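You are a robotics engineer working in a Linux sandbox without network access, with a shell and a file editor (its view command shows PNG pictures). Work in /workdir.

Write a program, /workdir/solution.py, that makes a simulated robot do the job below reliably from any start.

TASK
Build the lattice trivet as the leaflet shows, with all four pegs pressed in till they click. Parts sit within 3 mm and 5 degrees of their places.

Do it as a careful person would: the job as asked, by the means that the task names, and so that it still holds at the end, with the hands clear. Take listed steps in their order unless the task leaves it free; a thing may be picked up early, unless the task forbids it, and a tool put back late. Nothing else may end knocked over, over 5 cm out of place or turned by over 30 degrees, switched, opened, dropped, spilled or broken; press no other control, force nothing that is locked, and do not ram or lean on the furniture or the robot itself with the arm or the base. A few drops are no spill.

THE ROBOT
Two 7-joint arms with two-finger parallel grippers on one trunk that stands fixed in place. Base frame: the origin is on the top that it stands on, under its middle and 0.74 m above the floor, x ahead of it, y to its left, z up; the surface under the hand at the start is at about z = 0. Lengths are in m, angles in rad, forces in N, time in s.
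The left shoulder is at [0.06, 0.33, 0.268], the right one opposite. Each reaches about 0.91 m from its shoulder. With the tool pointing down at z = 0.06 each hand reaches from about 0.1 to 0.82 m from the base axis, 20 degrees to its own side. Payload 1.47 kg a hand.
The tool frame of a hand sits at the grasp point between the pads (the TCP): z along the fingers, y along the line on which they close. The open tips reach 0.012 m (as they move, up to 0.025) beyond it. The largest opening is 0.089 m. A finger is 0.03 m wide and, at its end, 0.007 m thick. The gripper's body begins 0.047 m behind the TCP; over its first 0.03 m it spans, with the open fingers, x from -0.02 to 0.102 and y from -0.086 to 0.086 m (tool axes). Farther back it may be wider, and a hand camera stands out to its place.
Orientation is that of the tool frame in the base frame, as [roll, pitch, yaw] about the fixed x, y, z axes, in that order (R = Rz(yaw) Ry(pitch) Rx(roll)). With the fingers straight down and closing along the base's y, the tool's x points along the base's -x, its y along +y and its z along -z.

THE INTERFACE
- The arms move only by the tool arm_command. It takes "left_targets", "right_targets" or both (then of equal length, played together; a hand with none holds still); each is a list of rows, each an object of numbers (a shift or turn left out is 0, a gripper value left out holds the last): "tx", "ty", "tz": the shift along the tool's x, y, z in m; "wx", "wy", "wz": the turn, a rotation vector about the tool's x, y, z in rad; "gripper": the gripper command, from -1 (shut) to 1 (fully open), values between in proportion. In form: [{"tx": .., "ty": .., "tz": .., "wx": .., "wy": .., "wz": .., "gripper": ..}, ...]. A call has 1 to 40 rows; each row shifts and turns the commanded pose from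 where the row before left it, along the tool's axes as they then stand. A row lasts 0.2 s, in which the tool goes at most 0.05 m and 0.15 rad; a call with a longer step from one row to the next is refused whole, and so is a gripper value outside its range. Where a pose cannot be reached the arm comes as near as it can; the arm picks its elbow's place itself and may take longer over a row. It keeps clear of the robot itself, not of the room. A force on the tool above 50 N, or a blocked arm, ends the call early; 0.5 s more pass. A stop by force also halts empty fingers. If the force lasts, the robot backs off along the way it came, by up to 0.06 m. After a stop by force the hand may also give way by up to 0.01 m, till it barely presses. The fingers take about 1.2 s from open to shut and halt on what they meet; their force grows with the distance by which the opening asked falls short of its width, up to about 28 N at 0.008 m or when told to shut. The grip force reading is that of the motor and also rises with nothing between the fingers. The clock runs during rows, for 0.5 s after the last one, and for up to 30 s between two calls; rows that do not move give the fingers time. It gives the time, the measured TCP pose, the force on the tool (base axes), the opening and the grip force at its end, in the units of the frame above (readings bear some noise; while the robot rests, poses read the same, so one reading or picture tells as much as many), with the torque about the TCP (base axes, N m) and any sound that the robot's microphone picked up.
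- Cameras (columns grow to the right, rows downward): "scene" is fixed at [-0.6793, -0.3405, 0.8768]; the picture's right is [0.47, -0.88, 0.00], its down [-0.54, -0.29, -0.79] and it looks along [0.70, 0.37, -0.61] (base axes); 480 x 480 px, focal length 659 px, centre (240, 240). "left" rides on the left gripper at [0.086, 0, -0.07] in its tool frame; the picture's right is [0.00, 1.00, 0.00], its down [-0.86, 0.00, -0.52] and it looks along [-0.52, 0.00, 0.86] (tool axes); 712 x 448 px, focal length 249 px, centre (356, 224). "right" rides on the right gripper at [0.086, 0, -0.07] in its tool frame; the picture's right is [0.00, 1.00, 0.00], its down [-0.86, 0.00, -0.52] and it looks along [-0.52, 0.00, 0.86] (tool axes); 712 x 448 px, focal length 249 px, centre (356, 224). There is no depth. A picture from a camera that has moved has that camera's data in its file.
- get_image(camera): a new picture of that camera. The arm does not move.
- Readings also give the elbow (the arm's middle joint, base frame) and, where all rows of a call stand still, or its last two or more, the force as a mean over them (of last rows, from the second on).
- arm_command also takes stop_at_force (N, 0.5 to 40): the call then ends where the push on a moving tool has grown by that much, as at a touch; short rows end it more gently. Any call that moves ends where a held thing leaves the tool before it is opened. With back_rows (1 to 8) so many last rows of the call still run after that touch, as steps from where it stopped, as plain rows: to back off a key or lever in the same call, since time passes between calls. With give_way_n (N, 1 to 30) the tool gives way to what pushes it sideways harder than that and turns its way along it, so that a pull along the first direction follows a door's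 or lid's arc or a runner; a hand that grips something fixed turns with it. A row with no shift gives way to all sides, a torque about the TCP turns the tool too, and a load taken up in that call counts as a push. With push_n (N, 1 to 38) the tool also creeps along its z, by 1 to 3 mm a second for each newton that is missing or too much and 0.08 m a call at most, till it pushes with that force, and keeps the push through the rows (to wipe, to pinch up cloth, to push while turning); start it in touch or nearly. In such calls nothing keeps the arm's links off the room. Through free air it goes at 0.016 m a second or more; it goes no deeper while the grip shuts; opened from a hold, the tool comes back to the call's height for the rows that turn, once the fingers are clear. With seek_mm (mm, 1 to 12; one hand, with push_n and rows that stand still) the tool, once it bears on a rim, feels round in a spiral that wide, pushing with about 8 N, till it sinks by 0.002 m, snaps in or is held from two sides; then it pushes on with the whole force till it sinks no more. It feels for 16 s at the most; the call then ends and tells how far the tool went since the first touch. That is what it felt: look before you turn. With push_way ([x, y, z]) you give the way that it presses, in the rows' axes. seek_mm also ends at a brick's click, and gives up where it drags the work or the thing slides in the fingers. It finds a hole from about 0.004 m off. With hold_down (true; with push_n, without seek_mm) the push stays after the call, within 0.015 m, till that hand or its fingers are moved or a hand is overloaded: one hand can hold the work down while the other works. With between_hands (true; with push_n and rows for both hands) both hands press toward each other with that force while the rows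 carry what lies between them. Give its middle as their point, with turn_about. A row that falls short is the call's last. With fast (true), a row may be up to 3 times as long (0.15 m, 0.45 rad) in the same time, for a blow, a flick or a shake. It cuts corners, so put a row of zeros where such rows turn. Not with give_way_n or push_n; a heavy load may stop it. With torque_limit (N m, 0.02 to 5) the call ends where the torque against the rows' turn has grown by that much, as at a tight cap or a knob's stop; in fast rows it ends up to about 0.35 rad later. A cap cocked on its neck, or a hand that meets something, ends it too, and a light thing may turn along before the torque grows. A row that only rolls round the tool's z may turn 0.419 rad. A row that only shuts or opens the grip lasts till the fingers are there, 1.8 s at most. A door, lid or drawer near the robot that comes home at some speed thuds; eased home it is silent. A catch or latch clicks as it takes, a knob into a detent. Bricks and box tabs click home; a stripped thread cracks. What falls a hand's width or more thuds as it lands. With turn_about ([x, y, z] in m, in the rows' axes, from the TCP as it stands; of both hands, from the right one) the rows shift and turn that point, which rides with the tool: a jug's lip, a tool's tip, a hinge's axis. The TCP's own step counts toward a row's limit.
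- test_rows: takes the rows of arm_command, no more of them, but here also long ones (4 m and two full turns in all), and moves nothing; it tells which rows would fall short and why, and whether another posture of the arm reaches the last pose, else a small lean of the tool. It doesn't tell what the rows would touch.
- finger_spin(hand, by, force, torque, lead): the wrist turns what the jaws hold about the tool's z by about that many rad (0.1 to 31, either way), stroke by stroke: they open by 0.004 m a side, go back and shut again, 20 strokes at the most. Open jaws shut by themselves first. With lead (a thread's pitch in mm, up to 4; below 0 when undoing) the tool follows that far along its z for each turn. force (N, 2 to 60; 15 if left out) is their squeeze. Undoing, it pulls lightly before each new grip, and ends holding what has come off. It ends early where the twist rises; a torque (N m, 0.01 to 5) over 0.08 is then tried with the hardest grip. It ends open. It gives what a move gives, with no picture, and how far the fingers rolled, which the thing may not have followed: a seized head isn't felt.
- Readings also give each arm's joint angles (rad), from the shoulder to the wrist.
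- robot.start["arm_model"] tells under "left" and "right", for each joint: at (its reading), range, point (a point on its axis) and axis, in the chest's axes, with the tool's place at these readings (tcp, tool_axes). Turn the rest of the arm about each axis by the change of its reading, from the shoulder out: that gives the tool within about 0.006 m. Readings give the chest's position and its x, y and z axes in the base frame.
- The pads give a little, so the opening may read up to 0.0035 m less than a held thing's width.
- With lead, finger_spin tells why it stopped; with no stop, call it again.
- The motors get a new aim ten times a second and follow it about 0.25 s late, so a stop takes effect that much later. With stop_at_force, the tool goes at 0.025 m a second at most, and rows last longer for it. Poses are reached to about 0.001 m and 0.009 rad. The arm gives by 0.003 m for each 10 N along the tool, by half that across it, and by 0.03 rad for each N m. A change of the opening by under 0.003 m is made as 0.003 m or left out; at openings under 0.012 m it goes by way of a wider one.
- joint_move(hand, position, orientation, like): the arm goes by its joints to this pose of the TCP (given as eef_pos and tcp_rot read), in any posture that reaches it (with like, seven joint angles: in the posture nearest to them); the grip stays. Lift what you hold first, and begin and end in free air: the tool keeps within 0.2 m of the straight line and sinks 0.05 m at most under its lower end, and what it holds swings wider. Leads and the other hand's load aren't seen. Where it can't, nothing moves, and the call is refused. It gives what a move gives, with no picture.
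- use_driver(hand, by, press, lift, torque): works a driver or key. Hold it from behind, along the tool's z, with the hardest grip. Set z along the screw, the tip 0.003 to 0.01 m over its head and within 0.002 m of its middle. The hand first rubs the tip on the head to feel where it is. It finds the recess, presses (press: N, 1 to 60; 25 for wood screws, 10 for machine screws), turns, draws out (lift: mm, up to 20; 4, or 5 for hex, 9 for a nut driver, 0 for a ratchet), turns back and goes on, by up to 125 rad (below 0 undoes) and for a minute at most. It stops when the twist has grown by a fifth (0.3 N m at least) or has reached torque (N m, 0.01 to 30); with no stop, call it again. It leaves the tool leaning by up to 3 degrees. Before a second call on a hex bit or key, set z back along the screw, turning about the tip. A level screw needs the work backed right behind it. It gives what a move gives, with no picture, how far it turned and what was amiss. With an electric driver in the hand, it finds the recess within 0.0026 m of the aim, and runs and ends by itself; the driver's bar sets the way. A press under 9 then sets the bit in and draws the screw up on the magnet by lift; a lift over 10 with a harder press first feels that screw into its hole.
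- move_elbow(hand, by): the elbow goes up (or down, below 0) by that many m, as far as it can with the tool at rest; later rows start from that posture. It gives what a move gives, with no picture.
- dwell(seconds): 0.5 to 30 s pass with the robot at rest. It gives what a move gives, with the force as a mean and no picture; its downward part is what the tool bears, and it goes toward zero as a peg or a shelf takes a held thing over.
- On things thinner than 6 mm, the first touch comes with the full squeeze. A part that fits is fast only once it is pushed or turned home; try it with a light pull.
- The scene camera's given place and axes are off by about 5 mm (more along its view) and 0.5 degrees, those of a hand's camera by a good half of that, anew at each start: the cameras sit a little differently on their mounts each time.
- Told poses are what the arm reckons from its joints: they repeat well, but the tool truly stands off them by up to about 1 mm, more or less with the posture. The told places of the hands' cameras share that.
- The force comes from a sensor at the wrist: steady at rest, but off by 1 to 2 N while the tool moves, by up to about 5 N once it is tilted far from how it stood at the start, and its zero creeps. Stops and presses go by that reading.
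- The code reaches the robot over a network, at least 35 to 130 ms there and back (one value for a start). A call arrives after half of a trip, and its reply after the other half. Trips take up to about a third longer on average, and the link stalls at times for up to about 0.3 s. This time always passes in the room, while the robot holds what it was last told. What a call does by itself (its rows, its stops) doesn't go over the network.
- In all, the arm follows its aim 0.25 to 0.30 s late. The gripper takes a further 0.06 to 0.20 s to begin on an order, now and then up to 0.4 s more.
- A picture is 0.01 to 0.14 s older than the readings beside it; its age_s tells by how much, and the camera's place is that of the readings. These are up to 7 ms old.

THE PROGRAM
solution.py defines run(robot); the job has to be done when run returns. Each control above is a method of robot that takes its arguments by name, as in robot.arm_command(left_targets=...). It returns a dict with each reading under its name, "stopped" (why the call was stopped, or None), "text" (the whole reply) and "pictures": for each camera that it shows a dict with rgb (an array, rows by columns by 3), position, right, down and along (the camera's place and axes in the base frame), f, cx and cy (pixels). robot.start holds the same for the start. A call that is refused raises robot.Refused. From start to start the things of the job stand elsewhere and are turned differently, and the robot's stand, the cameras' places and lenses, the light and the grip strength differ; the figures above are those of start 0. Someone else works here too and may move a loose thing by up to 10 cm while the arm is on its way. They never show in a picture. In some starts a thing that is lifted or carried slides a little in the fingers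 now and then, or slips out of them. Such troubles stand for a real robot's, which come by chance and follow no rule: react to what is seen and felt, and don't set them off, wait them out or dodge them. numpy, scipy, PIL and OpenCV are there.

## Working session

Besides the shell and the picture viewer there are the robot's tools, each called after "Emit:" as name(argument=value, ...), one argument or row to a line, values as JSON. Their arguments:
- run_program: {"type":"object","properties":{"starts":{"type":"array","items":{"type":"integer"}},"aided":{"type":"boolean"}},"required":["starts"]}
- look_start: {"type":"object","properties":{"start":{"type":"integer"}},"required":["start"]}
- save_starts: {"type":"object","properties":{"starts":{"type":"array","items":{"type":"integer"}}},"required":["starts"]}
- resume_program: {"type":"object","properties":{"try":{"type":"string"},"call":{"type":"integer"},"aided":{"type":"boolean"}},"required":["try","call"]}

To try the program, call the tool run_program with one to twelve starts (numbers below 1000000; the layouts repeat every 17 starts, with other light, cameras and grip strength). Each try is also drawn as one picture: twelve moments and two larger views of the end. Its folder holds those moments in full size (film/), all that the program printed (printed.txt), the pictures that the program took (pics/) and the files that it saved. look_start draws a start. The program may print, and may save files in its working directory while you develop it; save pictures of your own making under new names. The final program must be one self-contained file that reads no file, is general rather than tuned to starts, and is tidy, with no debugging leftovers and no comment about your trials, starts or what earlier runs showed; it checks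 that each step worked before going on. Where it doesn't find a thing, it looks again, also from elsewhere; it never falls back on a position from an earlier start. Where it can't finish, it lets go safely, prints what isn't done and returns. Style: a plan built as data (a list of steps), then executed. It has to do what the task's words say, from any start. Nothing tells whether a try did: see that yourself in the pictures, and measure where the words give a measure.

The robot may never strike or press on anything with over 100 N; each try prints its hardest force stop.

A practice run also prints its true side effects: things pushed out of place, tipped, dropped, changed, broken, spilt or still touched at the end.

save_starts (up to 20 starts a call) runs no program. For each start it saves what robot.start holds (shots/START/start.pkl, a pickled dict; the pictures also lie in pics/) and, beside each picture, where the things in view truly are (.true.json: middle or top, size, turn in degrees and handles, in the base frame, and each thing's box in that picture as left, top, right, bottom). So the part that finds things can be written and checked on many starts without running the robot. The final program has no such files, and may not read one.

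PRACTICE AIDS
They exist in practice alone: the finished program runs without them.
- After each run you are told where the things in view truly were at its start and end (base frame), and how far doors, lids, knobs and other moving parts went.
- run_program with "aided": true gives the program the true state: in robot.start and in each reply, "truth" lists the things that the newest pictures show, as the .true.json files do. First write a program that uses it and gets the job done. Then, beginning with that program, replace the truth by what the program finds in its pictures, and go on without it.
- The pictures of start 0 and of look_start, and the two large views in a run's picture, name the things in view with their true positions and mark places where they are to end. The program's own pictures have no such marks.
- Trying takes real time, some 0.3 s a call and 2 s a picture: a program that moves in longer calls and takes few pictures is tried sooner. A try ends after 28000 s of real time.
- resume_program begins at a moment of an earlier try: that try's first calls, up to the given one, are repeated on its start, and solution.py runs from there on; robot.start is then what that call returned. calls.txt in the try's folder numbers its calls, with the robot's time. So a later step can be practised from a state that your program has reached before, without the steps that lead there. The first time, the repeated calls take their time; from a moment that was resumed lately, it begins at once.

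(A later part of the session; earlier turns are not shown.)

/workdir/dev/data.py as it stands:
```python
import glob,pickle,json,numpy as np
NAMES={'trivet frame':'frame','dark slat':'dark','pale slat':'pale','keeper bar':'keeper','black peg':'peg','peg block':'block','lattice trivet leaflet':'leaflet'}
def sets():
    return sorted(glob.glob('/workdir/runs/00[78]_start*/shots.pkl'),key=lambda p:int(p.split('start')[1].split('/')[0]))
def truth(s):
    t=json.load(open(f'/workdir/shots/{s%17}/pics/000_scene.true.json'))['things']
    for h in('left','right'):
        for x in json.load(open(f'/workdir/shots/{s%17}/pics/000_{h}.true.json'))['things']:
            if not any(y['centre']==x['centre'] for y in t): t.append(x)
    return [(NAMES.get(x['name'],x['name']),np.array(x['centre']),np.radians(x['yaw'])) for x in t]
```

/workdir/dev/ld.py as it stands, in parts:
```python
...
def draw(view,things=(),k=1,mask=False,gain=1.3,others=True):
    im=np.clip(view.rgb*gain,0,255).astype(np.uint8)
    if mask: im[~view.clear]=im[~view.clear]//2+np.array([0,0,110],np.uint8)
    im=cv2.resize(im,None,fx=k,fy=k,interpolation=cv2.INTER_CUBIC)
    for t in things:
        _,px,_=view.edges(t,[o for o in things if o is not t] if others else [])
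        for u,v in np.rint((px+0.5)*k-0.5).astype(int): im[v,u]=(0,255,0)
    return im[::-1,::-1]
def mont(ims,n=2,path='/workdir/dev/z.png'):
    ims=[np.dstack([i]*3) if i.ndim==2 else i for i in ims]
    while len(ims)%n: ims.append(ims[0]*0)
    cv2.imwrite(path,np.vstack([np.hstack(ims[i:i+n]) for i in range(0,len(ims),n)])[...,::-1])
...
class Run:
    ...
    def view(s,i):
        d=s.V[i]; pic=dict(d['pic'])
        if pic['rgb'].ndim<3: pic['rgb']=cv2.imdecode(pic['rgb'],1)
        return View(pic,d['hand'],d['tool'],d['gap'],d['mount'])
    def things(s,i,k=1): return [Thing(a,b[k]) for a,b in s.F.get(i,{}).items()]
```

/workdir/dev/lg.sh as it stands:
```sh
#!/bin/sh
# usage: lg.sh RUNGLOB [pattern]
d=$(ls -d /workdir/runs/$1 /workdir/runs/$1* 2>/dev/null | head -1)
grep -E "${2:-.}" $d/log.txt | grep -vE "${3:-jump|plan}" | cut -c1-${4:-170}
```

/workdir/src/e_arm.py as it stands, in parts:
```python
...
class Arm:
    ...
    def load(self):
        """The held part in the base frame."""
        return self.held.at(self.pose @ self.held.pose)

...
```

```bash
cd /workdir/dev && cat m.py | head -40; cat ld.py | head -60; cat > kt.py <<'E'
import sys,pickle,glob,numpy as np
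d=glob.glob('/workdir/runs/'+sys.argv[1]+'*')[0]; f=open(d+'/views2.pkl','rb'); i=0; last={}
lo,hi=int(sys.argv[2]),int(sys.argv[3]); names=sys.argv[4].split(',')
while True:
    try: v=pickle.load(f)
    except EOFError: break
    if lo<=i<=hi and v['truth']:
        print(i,v['hand'][0],[(t['name'][:6],[round(c*1e3) for c in t['centre']],t.get('yaw',t.get('turn'))) for t in v['truth'] if any(n in t['name'] for n in names)])
    i+=1
E
python kt.py 039_start45 56 76 keeper,frame | cut -c1-200; python kt.py 039_start48 80 100 keeper,frame | cut -c1-200
```

```text
from ld import *
R=Run(sys.argv[1]); ims=[]
for i in map(int,sys.argv[2].split(',')):
    v=R.view(i); im=draw(v,R.things(i) if len(sys.argv)>3 else [])
    ims.append(cv2.resize(im,None,fx=.7,fy=.7,interpolation=cv2.INTER_AREA))
mont(ims,2)
import sys,glob; sys.path.insert(0,'/workdir/dev')
for _f in sorted(glob.glob('/workdir/src/[a-y]_*.py')): exec(compile(open(_f).read(),_f,'exec'))
from data import *
import time,os
np.set_printoptions(precision=2,suppress=True,linewidth=170)
def mkview(d):
    h=d['hand']; r=d['read']
    return View(d['pic'],pose_of(r[h+'_eef_pos'],Rotation.from_euler('xyz',r[h+'_tcp_rot']).as_matrix()),r[h+'_finger_gap'])
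def draw(view,things=(),k=1,mask=False,gain=1.3,others=True):
    im=np.clip(view.rgb*gain,0,255).astype(np.uint8)
    if mask: im[~view.clear]=im[~view.clear]//2+np.array([0,0,110],np.uint8)
    im=cv2.resize(im,None,fx=k,fy=k,interpolation=cv2.INTER_CUBIC)
    for t in things:
        _,px,_=view.edges(t,[o for o in things if o is not t] if others else [])
        for u,v in np.rint((px+0.5)*k-0.5).astype(int): im[v,u]=(0,255,0)
    return im[::-1,::-1]
def mont(ims,n=2,path='/workdir/dev/z.png'):
    ims=[np.dstack([i]*3) if i.ndim==2 else i for i in ims]
    while len(ims)%n: ims.append(ims[0]*0)
    cv2.imwrite(path,np.vstack([np.hstack(ims[i:i+n]) for i in range(0,len(ims),n)])[...,::-1])
VERB=[True]
def note(*a):
    if VERB[0]: print(*a)
spy=lambda *a:""
class Run:
    def __init__(s,d):
        d=sorted(glob.glob(f'/workdir/runs/{d}*'))[0]; s.dir=d
        if os.path.exists(d+'/views.pkl'): s.V,s.F=pickle.load(open(d+'/views.pkl','rb')); return
        s.F=pickle.load(open(d+'/fits.pkl','rb')); s.V=[]; f=open(d+'/views2.pkl','rb')
        while f.peek(1): s.V.append(pickle.load(f))
    def job(s,name,call=None):
        d=pickle.load(open(s.dir+'/states.pkl','rb'))[name]; T=lambda t: t and Thing(t[0],t[1],ROLLED[t[0]][t[2]] if t[2:] and t[2] else None)
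        job=Job.__new__(Job); job.arms={}; job.room=Room(); job.views=[]; job.tried=[]
        for h in HANDS:
            a=job.arms[h]=Arm.__new__(Arm); a.hand=h; a.aim=a.pose=d['arms'][h][0]; a.mount=d['arms'][h][1]; a.held=T(d['arms'][h][2]); a.gap=.02
            a.joints=job.room.stance(h,a.aim)[1]
        job.room.bounds,job.room.leaflet,job.frame,job.working=d['bounds'],T(d['leaflet']),T(d['frame']),job.arms[d['working']]
        job.loose,job.filled,job.done=[T(t) for t in d['loose']],{p:d['filled'][p.name] for p in PLACES if p.name in d['filled']},d['done']
        return job
    def view(s,i):
        d=s.V[i]; pic=dict(d['pic'])
        if pic['rgb'].ndim<3: pic['rgb']=cv2.imdecode(pic['rgb'],1)
        return View(pic,d['hand'],d['tool'],d['gap'],d['mount'])
    def things(s,i,k=1): return [Thing(a,b[k]) for a,b in s.F.get(i,{}).items()]
56 l [('trivet', [305, 151, 13], -136.0), ('keeper', [598, 356, 5], -25.0), ('keeper', [364, 89, 50], 44.0)]
57 l [('trivet', [305, 151, 13], -136.0), ('keeper', [598, 356, 5], -25.0), ('keeper', [367, 88, 37], 44.0)]
58 l [('trivet', [305, 151, 13], -136.0), ('keeper', [598, 356, 5], -25.0), ('keeper', [366, 89, 21], 44.0)]
59 l [('trivet', [305, 151, 13], -136.0), ('keeper', [598, 356, 5], -25.0), ('keeper', [366, 89, 21], 44.0)]
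60 l [('trivet', [305, 151, 13], -136.0), ('keeper', [598, 356, 50], -26.0), ('keeper', [366, 89, 21], 44.0)]
61 l [('trivet', [305, 151, 13], -136.0), ('keeper', [231, -20, 50], -59.0), ('keeper', [366, 89, 21], 44.0)]
62 r [('trivet', [305, 151, 13], -136.0), ('keeper', [231, -20, 5], -60.0), ('keeper', [366, 89, 21], 44.0)]
63 r [('trivet', [305, 151, 13], -136.0), ('keeper', [230, -21, 50], -60.0), ('keeper', [366, 89, 21], 44.0)]
64 r [('trivet', [305, 151, 13], -136.0), ('keeper', [246, 214, 50], -137.0), ('keeper', [366, 89, 21], 44.0)]
65 r [('trivet', [305, 151, 13], -136.0), ('keeper', [244, 214, 36], -136.0), ('keeper', [366, 89, 21], 44.0)]
66 r [('trivet', [305, 151, 13], -136.0), ('keeper', [245, 213, 21], -136.0), ('keeper', [366, 89, 21], 44.0)]
67 r [('trivet', [305, 151, 13], -136.0), ('keeper', [245, 213, 21], -136.0), ('keeper', [366, 89, 21], 44.0)]
68 r [('trivet', [305, 151, 13], -136.0), ('keeper', [245, 213, 21], -136.0), ('keeper', [366, 89, 21], 44.0)]
69 r [('trivet', [305, 151, 13], -136.0), ('keeper', [245, 213, 21], -136.0), ('keeper', [366, 89, 21], 44.0)]
70 r [('trivet', [305, 151, 13], -136.0), ('keeper', [245, 213, 21], -136.0), ('keeper', [366, 89, 21], 44.0)]
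71 r [('trivet', [306, 152, 13], -136.0), ('keeper', [246, 213, 21], -136.0), ('keeper', [399, 122, 21], 44.0)]
72 r [('trivet', [306, 152, 13], -136.0), ('keeper', [246, 213, 21], -136.0), ('keeper', [399, 122, 21], 44.0)]
73 r [('trivet', [306, 152, 13], -136.0), ('keeper', [246, 213, 21], -136.0), ('keeper', [399, 122, 21], 44.0)]
74 r [('trivet', [306, 152, 13], -136.0), ('keeper', [246, 213, 21], -136.0), ('keeper', [399, 122, 21], 44.0)]
75 r [('trivet', [306, 152, 13], -136.0), ('keeper', [246, 213, 21], -136.0), ('keeper', [400, 123, 21], 44.0)]
76 r [('trivet', [306, 152, 13], -136.0), ('keeper', [246, 213, 21], -136.0), ('keeper', [400, 123, 21], 44.0)]
80 r [('trivet', [319, 145, 13], -134.0), ('keeper', [257, 205, 21], -134.0), ('keeper', [381, 86, 51], -134.0)]
81 r [('trivet', [319, 145, 13], -134.0), ('keeper', [257, 205, 21], -134.0), ('keeper', [381, 84, 36], -134.0)]
82 r [('trivet', [319, 145, 13], -134.0), ('keeper', [257, 205, 21], -134.0), ('keeper', [380, 85, 21], -134.0)]
83 r [('trivet', [319, 145, 13], -134.0), ('keeper', [257, 205, 21], -134.0), ('keeper', [380, 85, 21], -134.0)]
84 r [('trivet', [319, 145, 13], -134.0), ('keeper', [257, 205, 21], -134.0), ('keeper', [380, 85, 21], -134.0)]
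85 r [('trivet', [319, 145, 13], -134.0), ('keeper', [257, 205, 21], -134.0), ('keeper', [380, 85, 21], -134.0)]
86 r [('trivet', [319, 145, 13], -134.0), ('keeper', [257, 205, 21], -134.0), ('keeper', [380, 85, 21], -134.0)]
```

```bash
cd /workdir/dev && cat > crop.py <<'E'
from ld import *
R=Run(sys.argv[1]); ims=[]
for i in map(int,sys.argv[2].split(',')):
    v=R.view(i); im=draw(v,R.things(i) if len(sys.argv)>3 else [],k=2)
    ims.append(im[150:650,400:1030].copy())
mont(ims,2)
E
python crop.py 039_start45 69,70,73,74 x; grep -n "def locate_near" -A22 ../src/c_finding.py; grep -n '"hole"' ../src/*.py
```

```text
75:def locate_near(guess, view, reach, others, slack=UPRIGHT):
76-    """Fits a thing that is known but for a small level shift; gives the fit's support and the thing."""
77-    thing = fit(scan(guess, view, nearby(guess.pose, reach), others), [view], FINE, slack, others)
78-    share, count = support(thing, view, others)
79-    return share * (count > 20), thing
80-
81-
82-def locate_peg(pose, view, reach):
83-    """Fits a peg that stands in the block."""
84-    return locate_near(Thing("peg", pose), view, reach, [Thing("block", at_height(pose, 0))])
85-
86-
87-def locate_part(guess, view, others):
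88-    """Fits a loose part from close by; gives the fit's support and the part."""
89-    if guess.astray:
90-        return locate_near(guess, view, 10 * MM, others, TUMBLED / 4)
91-    if guess.kind == "peg":
92-        return locate_peg(guess.pose, view, 12 * MM)
93-    share, part = locate(guess, view, others)
94-    return share, fit(part.at(at_height(part.pose, 0)), [view], FINE, LEVEL, others)
95-
96-
97-def overlaps(one, other):
../src/a_geometry.py:236:    "hole": Turned([(4, 0, 0)], 0),
../src/f_job.py:772:        share, hole = locate_near(Thing("hole", seat @ shift(z=TOP - FLOOR)), view, 9 * MM, [arm.load()])
../src/f_job.py:773:        note("hole", share, step_of(inv(seat) @ hole.pose) * 1e3)
```

View /workdir/dev/z.png

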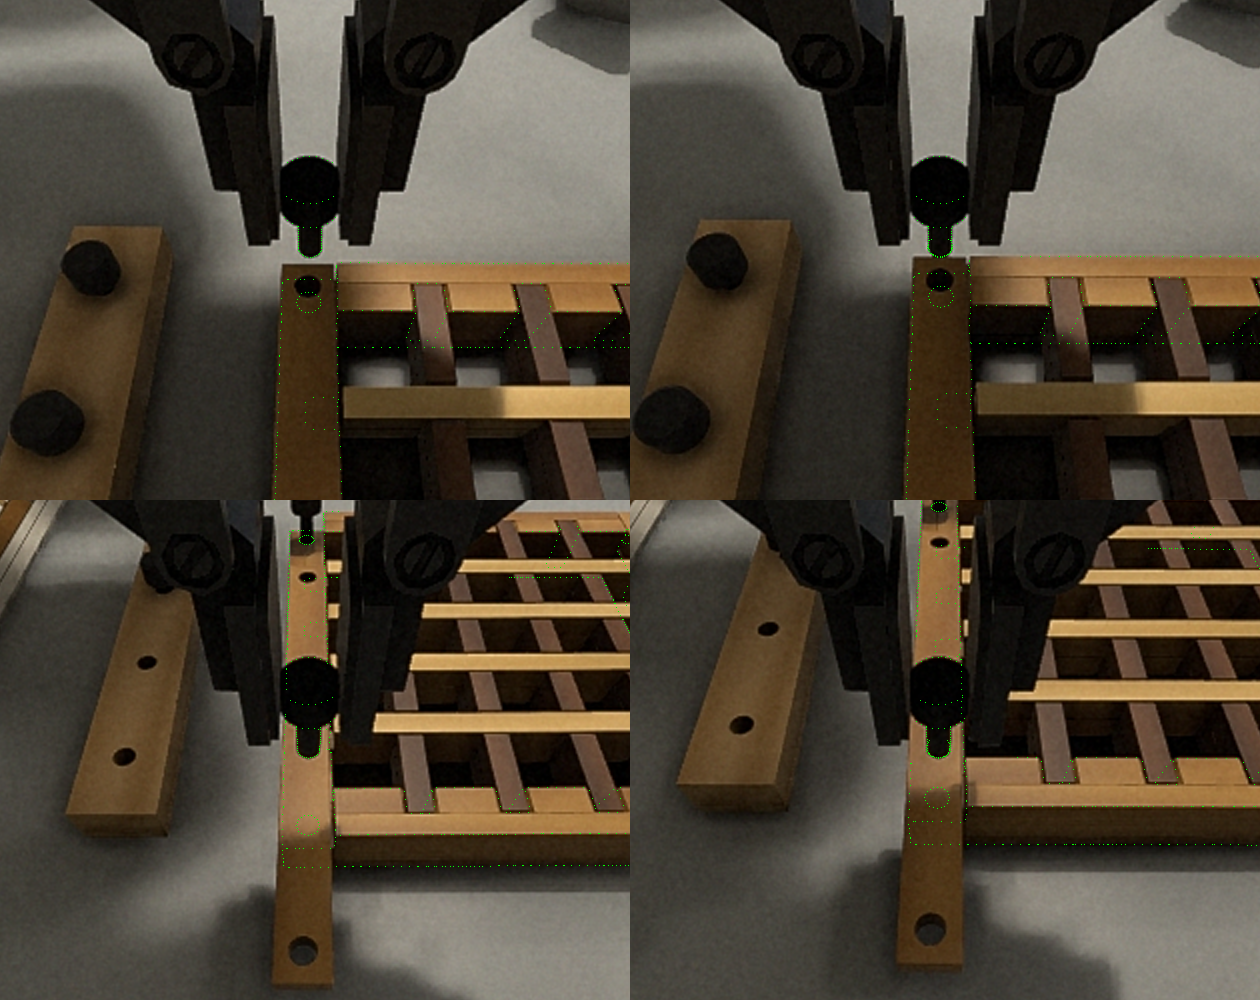

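```bash
cd /workdir/dev && python m.py 039_start48 86,87,89,90,91,93,94,120; grep -E "^\[(8[3-9]|9[0-5])\|" ../runs/039_start48/log.txt | grep -E "jump|!|frame|refused" | cut -c1-200
```

```text
[83|626] frame 0.8481 [-0.23 -0.07  0.13 -0.24  0.05 -0.67]
[83|629] jump right [0.5  0.11 0.1 ] [ 0.78  0.65  0.    1.51 -0.    0.98 -0.08] 0.02714
[85|643] jump right [0.32 0.27 0.09] [ 1.15  0.75  0.02  1.35 -0.02  1.03  0.38] 0.02531
[86|646] frame 0.8087 [-0.02  0.09 -0.74 -1.48  2.39  0.33]
[87|649] frame 0.7785 [-0.01  0.04 -0.09  0.84 -0.73 -1.11]
[87|664] jump right [0.54 0.15 0.11] [ 0.79  0.84 -0.01  1.16  0.01  1.14 -0.08] 0.00946
[89|678] jump right [0.54 0.08 0.12] [ 0.74  0.65 -0.03  1.44  0.02  1.05 -0.15] 0.03
[89|679] jump right [0.3  0.14 0.16] [ 1.15  0.25 -0.05  1.91  0.01  0.97 -0.49] 0.02422
[89|680] jump right [0.2  0.14 0.1 ] [ 1.32  0.24 -0.03  2.13  0.    0.77 -0.3 ] 0.03776
[90|683] frame 0.8185 [-0.79 -0.4   0.49 -4.51 -7.65  1.33]
[91|686] frame 0.7979 [ 0.1   0.07  0.12 -1.91  2.67 -1.  ]
[91|699] jump right [0.26 0.14 0.1 ] [ 1.17  0.31  0.01  2.05  0.    0.78 -0.41] 0.004802
[91|700] jump right [0.47 0.07 0.11] [ 0.76  0.47  0.02  1.77 -0.01  0.9  -0.08] 0.0125
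[93|714] jump right [0.44 0.15 0.1 ] [ 0.92  0.6  -0.03  1.57  0.03  0.97  0.08] 0.02054
[94|717] frame 0.8174 [ 0.76 -0.5  -0.69  8.06  4.8   2.62]
[95|720] frame 0.8703 [ 0.17  0.22  0.06 -1.89 -1.12  0.81]
```

View /workdir/dev/z.png

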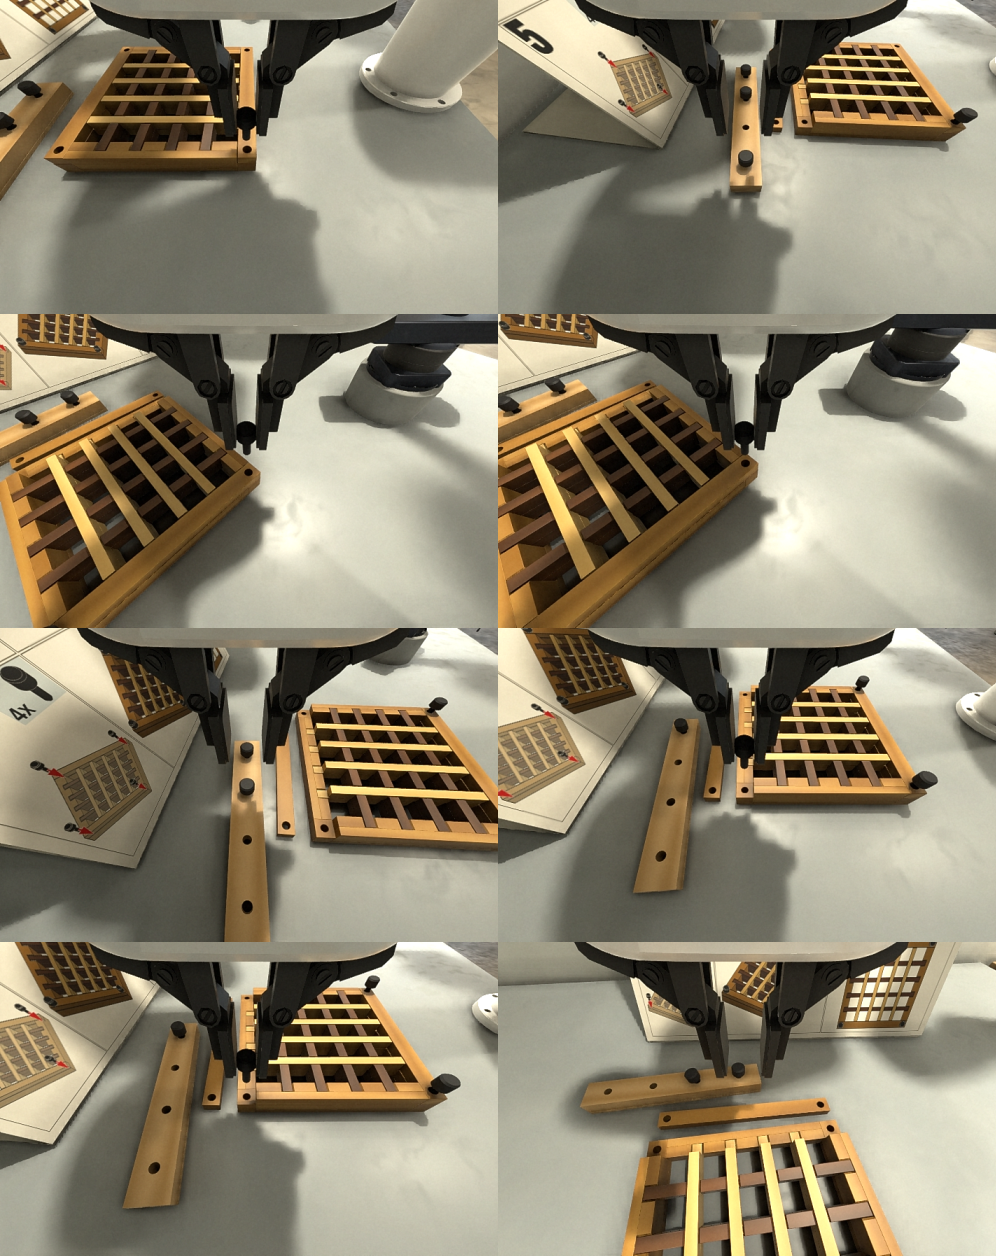

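```bash
cd /workdir && cat src/a_geometry.py | sed -n 95,240p; grep -n "def finger_boxes" -B3 -A22 src/*.py | cut -d- -f2- | cut -c1-170
```

```text
    """A box from its bounds in mm, as its lowest and highest corner in m."""
    return np.sort([[x0, y0, z0], [x1, y1, z1]], axis=0) * MM


def corners(bounds):
    return np.array(list(itertools.product(*bounds.T)))


def grid_in(bounds, spacing):
    ticks = [np.linspace(a, b, int(np.ceil((b - a) / spacing)) + 1) for a, b in bounds.T]
    return np.array(list(itertools.product(*ticks)))


def box_distance(boxes, points):
    """Distance of each point from the nearest box, below zero inside."""
    out = np.abs(points[:, None] - boxes.mean(1)) - (boxes[:, 1] - boxes[:, 0]) / 2
    return (np.linalg.norm(np.maximum(out, 0), axis=2) + np.minimum(out.max(2), 0)).min(1)


def behind(boxes, eye, points):
    """Which points the boxes hide from the eye."""
    ray = points - eye
    ray = np.where(np.abs(ray) < 1e-9, 1e-9, ray)[:, None]
    one, two = (boxes[:, 0] + 0.1 * MM - eye) / ray, (boxes[:, 1] - 0.1 * MM - eye) / ray
    enter, leave = np.minimum(one, two).max(2), np.maximum(one, two).min(2)
    return ((enter < leave) & (enter < 1) & (leave > 0)).any(1)


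class Shape:
    """A union of boxes, with samples of its outer edges and of the rims (x, y, z, radius) of its holes."""
    black = False

    def __init__(self, boxes, rims=(), spacing=2 * MM, roll=0):
        self.boxes, self.roll = np.array(boxes), roll
        self.bounds = np.array([self.boxes[:, 0].min(0), self.boxes[:, 1].max(0)])
        self.size = self.bounds[1] - self.bounds[0]
        points, tangents, unit = [], [], np.eye(3)
        for bounds, a, i, j in itertools.product(self.boxes, range(3), (0, 1), (0, 1)):
            u, v = (a + 1) % 3, (a + 2) % 3
            count = max(1, int((bounds[1, a] - bounds[0, a]) / spacing))
            line = np.interp(np.arange(count) + 0.5, (0, count), bounds[:, a])[:, None] * unit[a]
            line += bounds[i, u] * unit[u] + bounds[j, v] * unit[v]
            filled = sum(box_distance(self.boxes, line + (s * unit[u] + t * unit[v]) * 0.1 * MM) < 0
                         for s in (-1, 1) for t in (-1, 1))
            points.append(line[filled == 1])
            tangents.append(np.tile(unit[a], (len(points[-1]), 1)))
        ring = turn(2, np.arange(20) * np.pi / 10)
        for *middle, radius in rims:
            points.append((middle + radius * ring[:, :, 0]) * MM)
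            tangents.append(ring[:, :, 1])
        self.points, self.tangents = np.vstack(points), np.vstack(tangents)

    def edges(self, eye):
        seen = ~behind(self.boxes, eye, self.points)
        return self.points[seen], self.tangents[seen]

    def hulls(self):
        return [corners(bounds) for bounds in self.boxes]

    def rolled(self, roll):
        """The shape as it lies after so many quarter turns about its length."""
        move = shift(z=self.size[2 - roll % 2] / 2) @ spin(0, roll * np.pi / 2) @ shift(z=-self.size[2] / 2)
        return Shape([np.sort(apply(move, bounds), axis=0) for bounds in self.boxes], roll=roll) if roll else self

    def balls(self, pose):
        """A row of balls (x, y, z, radius) that stands for the shape at a pose."""
        radius, along = self.size[1:].min() / 2, self.size.argmax()
        ends = np.tile(self.bounds.mean(0), (2, 1))
        ends[:, 2] = radius
        ends[:, along] = self.bounds[:, along] + (radius, -radius)
        return np.c_[apply(pose, np.linspace(*ends, 6)), [radius] * 6]


class Turned(Shape):
    """A black thing whose outline is a stack of cylinders (radius, bottom, top in mm) about the z axis."""
    black = True

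    def __init__(self, drums, height):
        super().__init__([box(-0.7 * r, 0.7 * r, -0.7 * r, 0.7 * r, low, high) for r, low, high in drums])
        self.drums = np.array(drums) * MM
        widest = max(drums)[0]
        self.bounds = box(-widest, widest, -widest, widest, 0, height)
        self.size = self.bounds[1] - self.bounds[0]
        self.points, self.tangents = self.edges(np.array([1.0, 0, 0.5]))

    def hulls(self):
        ring = turn(2, np.arange(24) * np.pi / 12)[:, :, 0]
        return [np.vstack([r * ring + (0, 0, z) for z in (low, high)]) for r, low, high in self.drums]

    def edges(self, eye):
        facing = np.arctan2(eye[1], eye[0])
        points, tangents = [], []
        for r, low, high in self.drums:
            ring = turn(2, facing + np.arange(32) * np.pi / 16)
            for z in (low, high):
                points.append(r * ring[:, :, 0] + (0, 0, z))
                tangents.append(ring[:, :, 1])
            for side in np.array([-1, 1]) * np.arccos(min(1.0, r / np.hypot(*eye[:2]))):
                heights = np.arange(low + 0.5 * MM, high, MM)[:, None]
                points.append(r * turn(2, facing + side)[:, 0] + heights * (0, 0, 1))
                tangents.append(np.tile([0.0, 0, 1], (len(heights), 1)))
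        points, tangents = np.vstack(points), np.vstack(tangents)
        ray = (eye - points) / np.linalg.norm(eye - points, axis=1, keepdims=True)
        way = points[:, None] + np.geomspace(0.5 * MM, 30 * MM, 20)[:, None] * ray[:, None]
        seen = np.ones(len(points), bool)
        for r, low, high in self.drums - (0.03 * MM, 0, 0):
            seen &= ~((np.hypot(way[..., 0], way[..., 1]) < r) & (way[..., 2] > low) & (way[..., 2] < high)).any(1)
        return points[seen], tangents[seen]


def teeth(half_length):
    """The spans (mm) that the four notches leave along a slat or a wall."""
    return np.r_[-half_length, (LANES[:, None] + (-4.9, 4.9)).ravel(), half_length].reshape(-1, 2)


def frame_boxes():
    for s in (-1, 1):
        yield from (box(77 * s, 95 * s, -95, 95, 0, 6), box(-95, 95, 77 * s, 95 * s, 0, 6),
                    box(87 * s, 95 * s, -77, 77, 0, 26), box(-95, 95, 87 * s, 95 * s, 0, 16))
        for a, b in teeth(77):
            yield from (box(77 * s, 95 * s, a, b, 0, 26), box(a, b, 77 * s, 95 * s, 0, 16))
        for t in (-1, 1):
            yield box(77 * s, 95 * s, 77 * t, 95 * t, 0, 16)


# The kit, in mm. Each shape's origin is the middle of its underside, its x runs along it.
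# The frame's high walls stand at its x ends.
LANES = np.array([-48, -16, 16, 48])
HOLE = 86
LEAN = 63 * DEG
FLOOR, LOW_WALL, TOP = 6 * MM, 16 * MM, 26 * MM
PEG_HEAD, PEG_IN_BLOCK = 24.5 * MM, 4 * MM
PEG_LYING = shift(z=2.6 * MM) @ spin(1, 77 * DEG)
BLOCK_HOLES = (-75, -25, 25, 75)
FRAME_HOLES = [(x, y, 16, 4) for x in (-HOLE, HOLE) for y in (-HOLE, HOLE)]
SHAPES = {
    "frame": Shape(list(frame_boxes()), FRAME_HOLES, 3 * MM),
    "dark": Shape([box(-86.6, 86.6, -4.5, 4.5, 0, 10)] + [box(a, b, -4.5, 4.5, 0, 20) for a, b in teeth(86.6)]),
    "pale": Shape([box(-76.6, 76.6, -4.5, 4.5, 10, 20)] + [box(a, b, -4.5, 4.5, 0, 10) for a, b in teeth(86.6)]),
    "keeper": Shape([box(-95, 95, -8.6, 8.6, 0, 10)], [(x, 0, 10, 4) for x in (-HOLE, HOLE)]),
    "peg": Turned([(3.15, 2, 20), (7.6, 20, 28.5)], 30),
    "hole": Turned([(4, 0, 0)], 0),
    "block": Shape([box(-100, 100, -16, 16, 0, 18)], [(x, 0, 18, 4) for x in BLOCK_HOLES]),
    "leaflet": Shape([box(-230, 230, 0, 300, -40, 0)], spacing=20 * MM),
}
ROLLED = {kind: [SHAPES[kind].rolled(roll) for roll in range(count)] for kind, count in (("dark", 4), ("pale", 4), ("keeper", 2))}
7-    return np.interp(gap, np.array([0, 13, 22, 31, 44, 89]) * MM, np.array([24.1, 25.2, 25.1, 24.8, 23.6, 12.2]) * MM)
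8-
9-
src/b_vision.py:10:def finger_boxes(gap):
11-    """Generous boxes round the fingers, in the tool's frame."""
12-    half, tip = gap / 2 / MM, tip_reach(gap) / MM
13-    return np.array([box(-wide, wide, s * (half + inner), s * (half + outer), top, low)
14-                     for s in (-1, 1) for wide, inner, outer, top, low in
15-                     ((16, -1, 10, -50, tip + 1.5), (10, 2, 14, -50, tip - 12.5), (17, 2, 22, -50, tip - 30),
16-                      (18, 5, 45, -50, tip - 55))])
17-
18-
19-BASES = {"left": np.array([0.06, 0.33]), "right": np.array([0.06, -0.33])}
20-STAND = np.array([box(-50, 50, -25, 25, 0, 45), box(-25, 25, -50, 50, 0, 45), box(-40, 40, -40, 40, 0, 65),
21-                  box(-30, 30, -30, 30, 0, 110), box(-90, 80, -24, 24, 88, 115), box(-90, 30, -36, 36, 88, 115),
22-                  box(-60, 20, -22, 22, 110, 300), box(-130, -10, -22, 22, 300, 700)])
23-COLUMNS = np.array([box(15, 105, y - 45, y + 45, 0, 270) for y in (-330, 330)])
24-
25-
26-@dataclass(eq=False)
27-class Thing:
28-    kind: str
29-    pose: np.ndarray
30-    shape: Shape = None
31-
32-    def __post_init__(self):
```

```bash
cd /workdir && cat src/e_arm.py; sh dev/lg.sh 039_start48 'plan|met|TROUBLE|STEP|sweep|see |hunt' 'xxx' 170 | awk '/STEP clear up3/{p=1} p{print}'
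```

```text
# ---------------------------------------------------------------- driving an arm

HIGH = 0.36
PLAY = np.repeat([0.9 * MM, 0.4 * DEG], 3)


class Trouble(Exception):
    """A step did not go as planned."""


def between(poses, step, swing):
    """Poses along the straight legs from each pose to the next, without the first."""
    out = []
    for one, two in zip(poses, poses[1:]):
        leg = step_of(inv(one) @ two)
        count = max(1, int(np.ceil(max(np.linalg.norm(leg[:3]) / step, np.linalg.norm(leg[3:]) / swing) - 1e-3)))
        out += [one @ twist(leg * (i + 1) / count) for i in range(count)]
    return out


class Arm:
    """One arm. Rows are steps from the commanded pose, so that pose (the aim) is kept track of."""

    def __init__(self, robot, hand):
        self.robot, self.hand = robot, hand
        self.read(robot.start)
        self.aim, self.held, self.still = self.pose, None, True
        picture = (robot.start.get("pictures") or {}).get(hand) or robot.get_image(camera=hand)["pictures"][hand]
        axes = Rotation.from_matrix(np.column_stack([picture[axis] for axis in ("right", "down", "along")]))
        self.mount = inv(self.pose) @ pose_of(picture["position"], axes.as_matrix())

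    def read(self, reply):
        turned = Rotation.from_euler("xyz", reply[self.hand + "_tcp_rot"]).as_matrix()
        self.pose = pose_of(reply[self.hand + "_eef_pos"], turned)
        self.joints = np.array(reply[self.hand + "_joint angles"])
        self.gap = reply[self.hand + "_finger_gap"]
        self.force = np.array(reply[self.hand + "_wrist_force"])
        self.stopped, self.text, self.still = reply.get("stopped"), reply.get("text", ""), False

    @property
    def tips(self):
        """The height of the fingertips."""
        return apply(self.pose, np.array([0, 0, tip_reach(self.gap)]))[2]

    @property
    def holding(self):
        return bool(self.held) and self.gap > self.held.shape.size[1] - 4 * MM

    @property
    def riding(self):
        return np.vstack([GRIPPER, self.held.shape.balls(self.held.pose)]) if self.held else GRIPPER

    def load(self):
        """The held part in the base frame."""
        return self.held.at(self.pose @ self.held.pose)

    def rows(self, path):
        steps = [step_of(inv(one) @ two) for one, two in zip([self.aim] + path, path)]
        return [dict(zip(("tx", "ty", "tz", "wx", "wy", "wz"), map(float, step))) for step in steps]

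    def send(self, rows, **options):
        try:
            self.read(self.robot.arm_command(**{self.hand + "_targets": rows}, **options))
        except self.robot.Refused as refusal:
            raise Trouble(f"the {self.hand} arm refused: {refusal}")

    def settle(self):
        if not self.still:
            self.read(self.robot.dwell(seconds=0.5))
            self.still = True

    def legs(self, poses):
        """The aim and the poses, without repeats."""
        poses = [self.aim, *poses]
        return poses[:1] + [two for one, two in zip(poses, poses[1:]) if not np.allclose(one, two, atol=2e-5)]

    def can(self, *poses):
        """Whether the arm can follow these poses by rows from its present posture."""
        rows = self.rows(between(self.legs(poses), 0.02, 0.14))
        return not rows or "every row is in reach" in self.test(rows)

    def reaches(self, pose):
        """Whether the arm can get to a pose in any posture."""
        answer = self.test(self.rows([pose]))
        return "every row is in reach" in answer or "another posture of the arm reaches" in answer

    def test(self, rows):
        return self.robot.test_rows(**{self.hand + "_targets": rows})["text"]

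    def play(self, poses, step, swing, **options):
        """Runs through the poses; False where it stopped at a touch that was asked for."""
        path = between(self.legs(poses), step, swing)
        for first in range(0, len(path), 40):
            part = path[first:first + 40]
            self.send(self.rows(part), **options)
            if self.stopped and "row's line" not in self.stopped:
                self.aim = self.pose
                raise Trouble(f"the {self.hand} arm {self.stopped}")
            if self.stopped:
                fine = between([self.aim] + part, 0.2 * MM if step < 0.01 else 2 * MM, 0.002)
                self.aim = min(fine, key=lambda pose: np.linalg.norm(step_of(inv(pose) @ self.pose) / PLAY))
                return False
            self.aim = part[-1]
        return True

    def move(self, *poses, step=0.04):
        """Goes through the poses in free air and ends on the last one."""
        for _ in range(3):
            self.play(poses, step, 0.14)
            if (np.abs(step_of(inv(self.aim) @ self.pose)) > PLAY).any():
                self.settle()
            off = step_of(inv(self.aim) @ self.pose)
            excess = off - off.clip(-PLAY, PLAY)
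            if not excess.any():
                return
            self.aim = self.aim @ twist(off if (np.abs(off) > 3 * PLAY).any() else excess)
            poses = poses[-1:]
        if (np.abs(off) > 3 * PLAY).any():
            raise Trouble(f"the {self.hand} arm fell short")

    def feel(self, *poses, force=3.0, step=2 * MM, swing=0.4 * DEG):
        """Goes slowly through the poses; True where it touched something on the way."""
        return not self.play(poses, step, swing, stop_at_force=force)

    def push(self, force, seek=False):
        """Presses straight down for a second, giving way to the sides or feeling round for a hole."""
        manner = {"seek_mm": 4} if seek else {"give_way_n": 1}
        self.send([{"tz": 0.0}] * 5, push_n=force, push_way=(-self.pose[2, :3]).tolist(), **manner)
        self.aim = self.pose

    def rise(self, height):
        self.move(shift(z=height) @ self.aim)

    def grip(self, gap):
        self.send([{"gripper": float(np.clip(gap / 0.0444 - 1, -1, 1))}])

    def jump(self, pose, like):
        """Goes by the joints to a pose in free air; False where the robot refuses."""
        turned = Rotation.from_matrix(pose[:3, :3]).as_euler("xyz")
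        try:
            self.read(self.robot.joint_move(hand=self.hand, position=pose[:3, 3].tolist(),
                                            orientation=turned.tolist(), like=like.tolist()))
        except self.robot.Refused as refusal:
            note("refused", str(refusal)[:200])
            return False
        self.aim = self.pose if self.stopped else pose
        note("jump", self.hand, pose[:3, 3], like, np.abs(self.joints - like).max())
        if self.stopped:
            raise Trouble(f"the {self.hand} arm {self.stopped}")
        return True

    def balls(self, joints=None):
        centres, radii = balls(self.hand, (self.joints if joints is None else joints)[None], self.riding)
        return centres[0], radii

    def look(self):
        self.settle()
        picture = self.robot.get_image(camera=self.hand)["pictures"][self.hand]
        return View(picture, self.hand, self.pose, self.gap, self.mount)
[121|826] STEP clear up3
[121|826] STEP lay keeper 2
[121|826] plan [(2.2, 'r', 0, 0, False), (2.4, 'r', 0, 0, False), (2.8, 'l', 0, 0, False), (2.8, 'l', 0, 0, False)]
[122|833] see keeper 0.968 [ 0.92 -0.71 -0.32 -0.    0.93 -0.3 ] -0.09895
[122|837] met [ 0.37  0.2  -3.85  2.58 -4.01 -3.87] [ 0.4 -0.2  0.3] [ 0.4 -0.6  0.8] time: 1042.9
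[122|837] TROUBLE the fingers met something beside the part
[122|837] STEP recover3
[134|879] hunt keeper 0.9619 0 [401.31  60.28   4.74] 3.325 
[137|888] hunt keeper 0.9528 0 [401.28  60.68   4.43] 4.082 
[137|888] STEP clear up4
[137|888] plan [(0.6, 'l', 0, 0, True), (0.6, 'l', 0, 0, True), (1.4, 'r', 0, 0, True), (1.5, 'l', -32, 0, True)]
[138|894] see keeper 0.9762 [ 0.1   0.1   0.65  2.78  1.77 -0.44] 0.07811
[138|898] met [ 0.74  0.02 -2.04  1.14 -3.61 -2.1 ] [ 0.   0.8 -0.3] [-0.2  0.8  0.3] time: 1157.6
[138|898] TROUBLE the fingers met something beside the part
[138|898] STEP recover4
[150|941] hunt keeper 0.9742 0 [402.1   60.5    5.38] 0.2649 
[153|950] hunt keeper 0.9584 0 [402.09  60.4    6.13] 0.3916 
[153|950] STEP clear up5
[153|950] STEP lay keeper 2
[153|950] plan [(2.4, 'r', 0, 0, False), (2.7, 'l', 0, 0, False), (3.2, 'r', -32, 0, False), (3.4, 'r', -32, 0, False)]
[154|957] see keeper 0.956 [ 0.19  0.9  -0.26  0.01 -1.52 -0.19] -0.2449
[154|961] met [-0.19  0.09 -3.99  0.41  2.   -1.6 ] [ 0.  -0.4  0.2] [-0.1 -0.8  0.5] time: 1281.5
[154|961] TROUBLE the fingers met something beside the part
[154|961] STEP recover5
[166|1003] hunt keeper 0.9352 0 [401.36  60.62   3.55] 2.736 
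[169|1012] hunt keeper 0.9422 0 [401.41  60.44   4.85] 1.756 
[169|1012] STEP clear up6
[169|1012] STEP lay keeper 2
[169|1012] plan [(2.4, 'l', 0, 0, False), (3.4, 'l', -32, 0, False), (3.4, 'l', -32, 0, False), (3.7, 'r', -32, 0, False)]
[170|1019] see keeper 0.932 [-0.51  0.14  0.54  0.08 -1.41 -2.11] -0.3019
[170|1023] met [-0.07  0.03 -3.95 -1.59  0.   -1.74] [ 0.   0.7 -0.1] [0.1 0.7 0.4] time: 1407.2
[170|1023] TROUBLE the fingers met something beside the part
[170|1023] STEP recover6
[182|1066] hunt keeper 0.9642 0 [401.95  60.48   4.96] 0.3972 
[185|1075] hunt keeper 0.9662 0 [401.96  60.47   6.07] 0.7956 
[185|1075] STEP clear up7
[185|1075] STEP lay keeper 2
[185|1075] plan [(3.2, 'r', -32, 0, False), (3.4, 'r', -32, 0, False), (3.6, 'r', 0, 0, False), (3.6, 'r', 32, 0, False)]
[186|1082] see keeper 0.9586 [ 1.08 -0.62 -0.7   0.11  2.2  -0.01] -0.496
[186|1086] met [ 0.07  0.23 -4.34  0.59  0.    1.74] [ 0.2  0.  -0.1] [ 0.  -0.8  0.7] time: 1526.2
[186|1086] TROUBLE the fingers met something beside the part
```

```bash
cd /workdir/dev && python crop.py 039_start48 121,137,169,185 x; python - <<'E'
import pickle,numpy as np
np.set_printoptions(precision=1,suppress=True)
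S=pickle.load(open('/workdir/runs/039_start48/states.pkl','rb'))
for k in ('lay keeper 2','clear up3','clear up7','start peg 1'):
    d=S[k]; print(k,[(t[0],(t[1][:3,3]*1e3),round(np.degrees(np.arctan2(t[1][1,0],t[1][0,0])),1)) for t in d['loose']+[d['frame']]])
E
```

```text
lay keeper 2 [('keeper', array([  90.7, -181.1,   -0.1]), np.float64(101.6)), ('block', array([487.1,  89.3,   0.1]), np.float64(49.6)), ('peg', array([438.5,  32.3,   4.1]), np.float64(49.6)), ('peg', array([471. ,  69.9,   4.1]), np.float64(49.6)), ('peg', array([503.8, 107.9,   4.1]), np.float64(49.6)), ('peg', array([535.9, 145.8,   4.1]), np.float64(49.6)), ('frame', array([319. , 145.4,   0.4]), np.float64(-133.8))]
clear up3 [('keeper', array([402.6,  60.3,   0.2]), np.float64(44.8)), ('block', array([486.6,  86.9,   1.1]), np.float64(47.8)), ('peg', array([436.3,  31.4,   5. ]), np.float64(47.8)), ('peg', array([471.2,  70.1,   5.1]), np.float64(47.8)), ('frame', array([318.6, 145.8,   0.6]), np.float64(-134.0))]
clear up7 [('keeper', array([402.6,  60.4,   0.2]), np.float64(44.8)), ('block', array([487.5,  86.2,   1.1]), np.float64(48.5)), ('peg', array([437.9,  30.2,   4.9]), np.float64(48.5)), ('peg', array([471.7,  69.8,   5. ]), np.float64(48.5)), ('frame', array([318.2, 145.7,   0.4]), np.float64(-134.2))]
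start peg 1 [('block', array([487. ,  89.2,   0.2]), np.float64(49.0)), ('peg', array([437.7,  32.7,   4.2]), np.float64(49.0)), ('peg', array([470.3,  70.2,   4.2]), np.float64(49.0)), ('peg', array([503.2, 108. ,   4.2]), np.float64(49.0)), ('peg', array([536.1, 145.7,   4.2]), np.float64(49.0)), ('frame', array([318.7, 144.8,   0.4]), np.float64(-134.1))]
```

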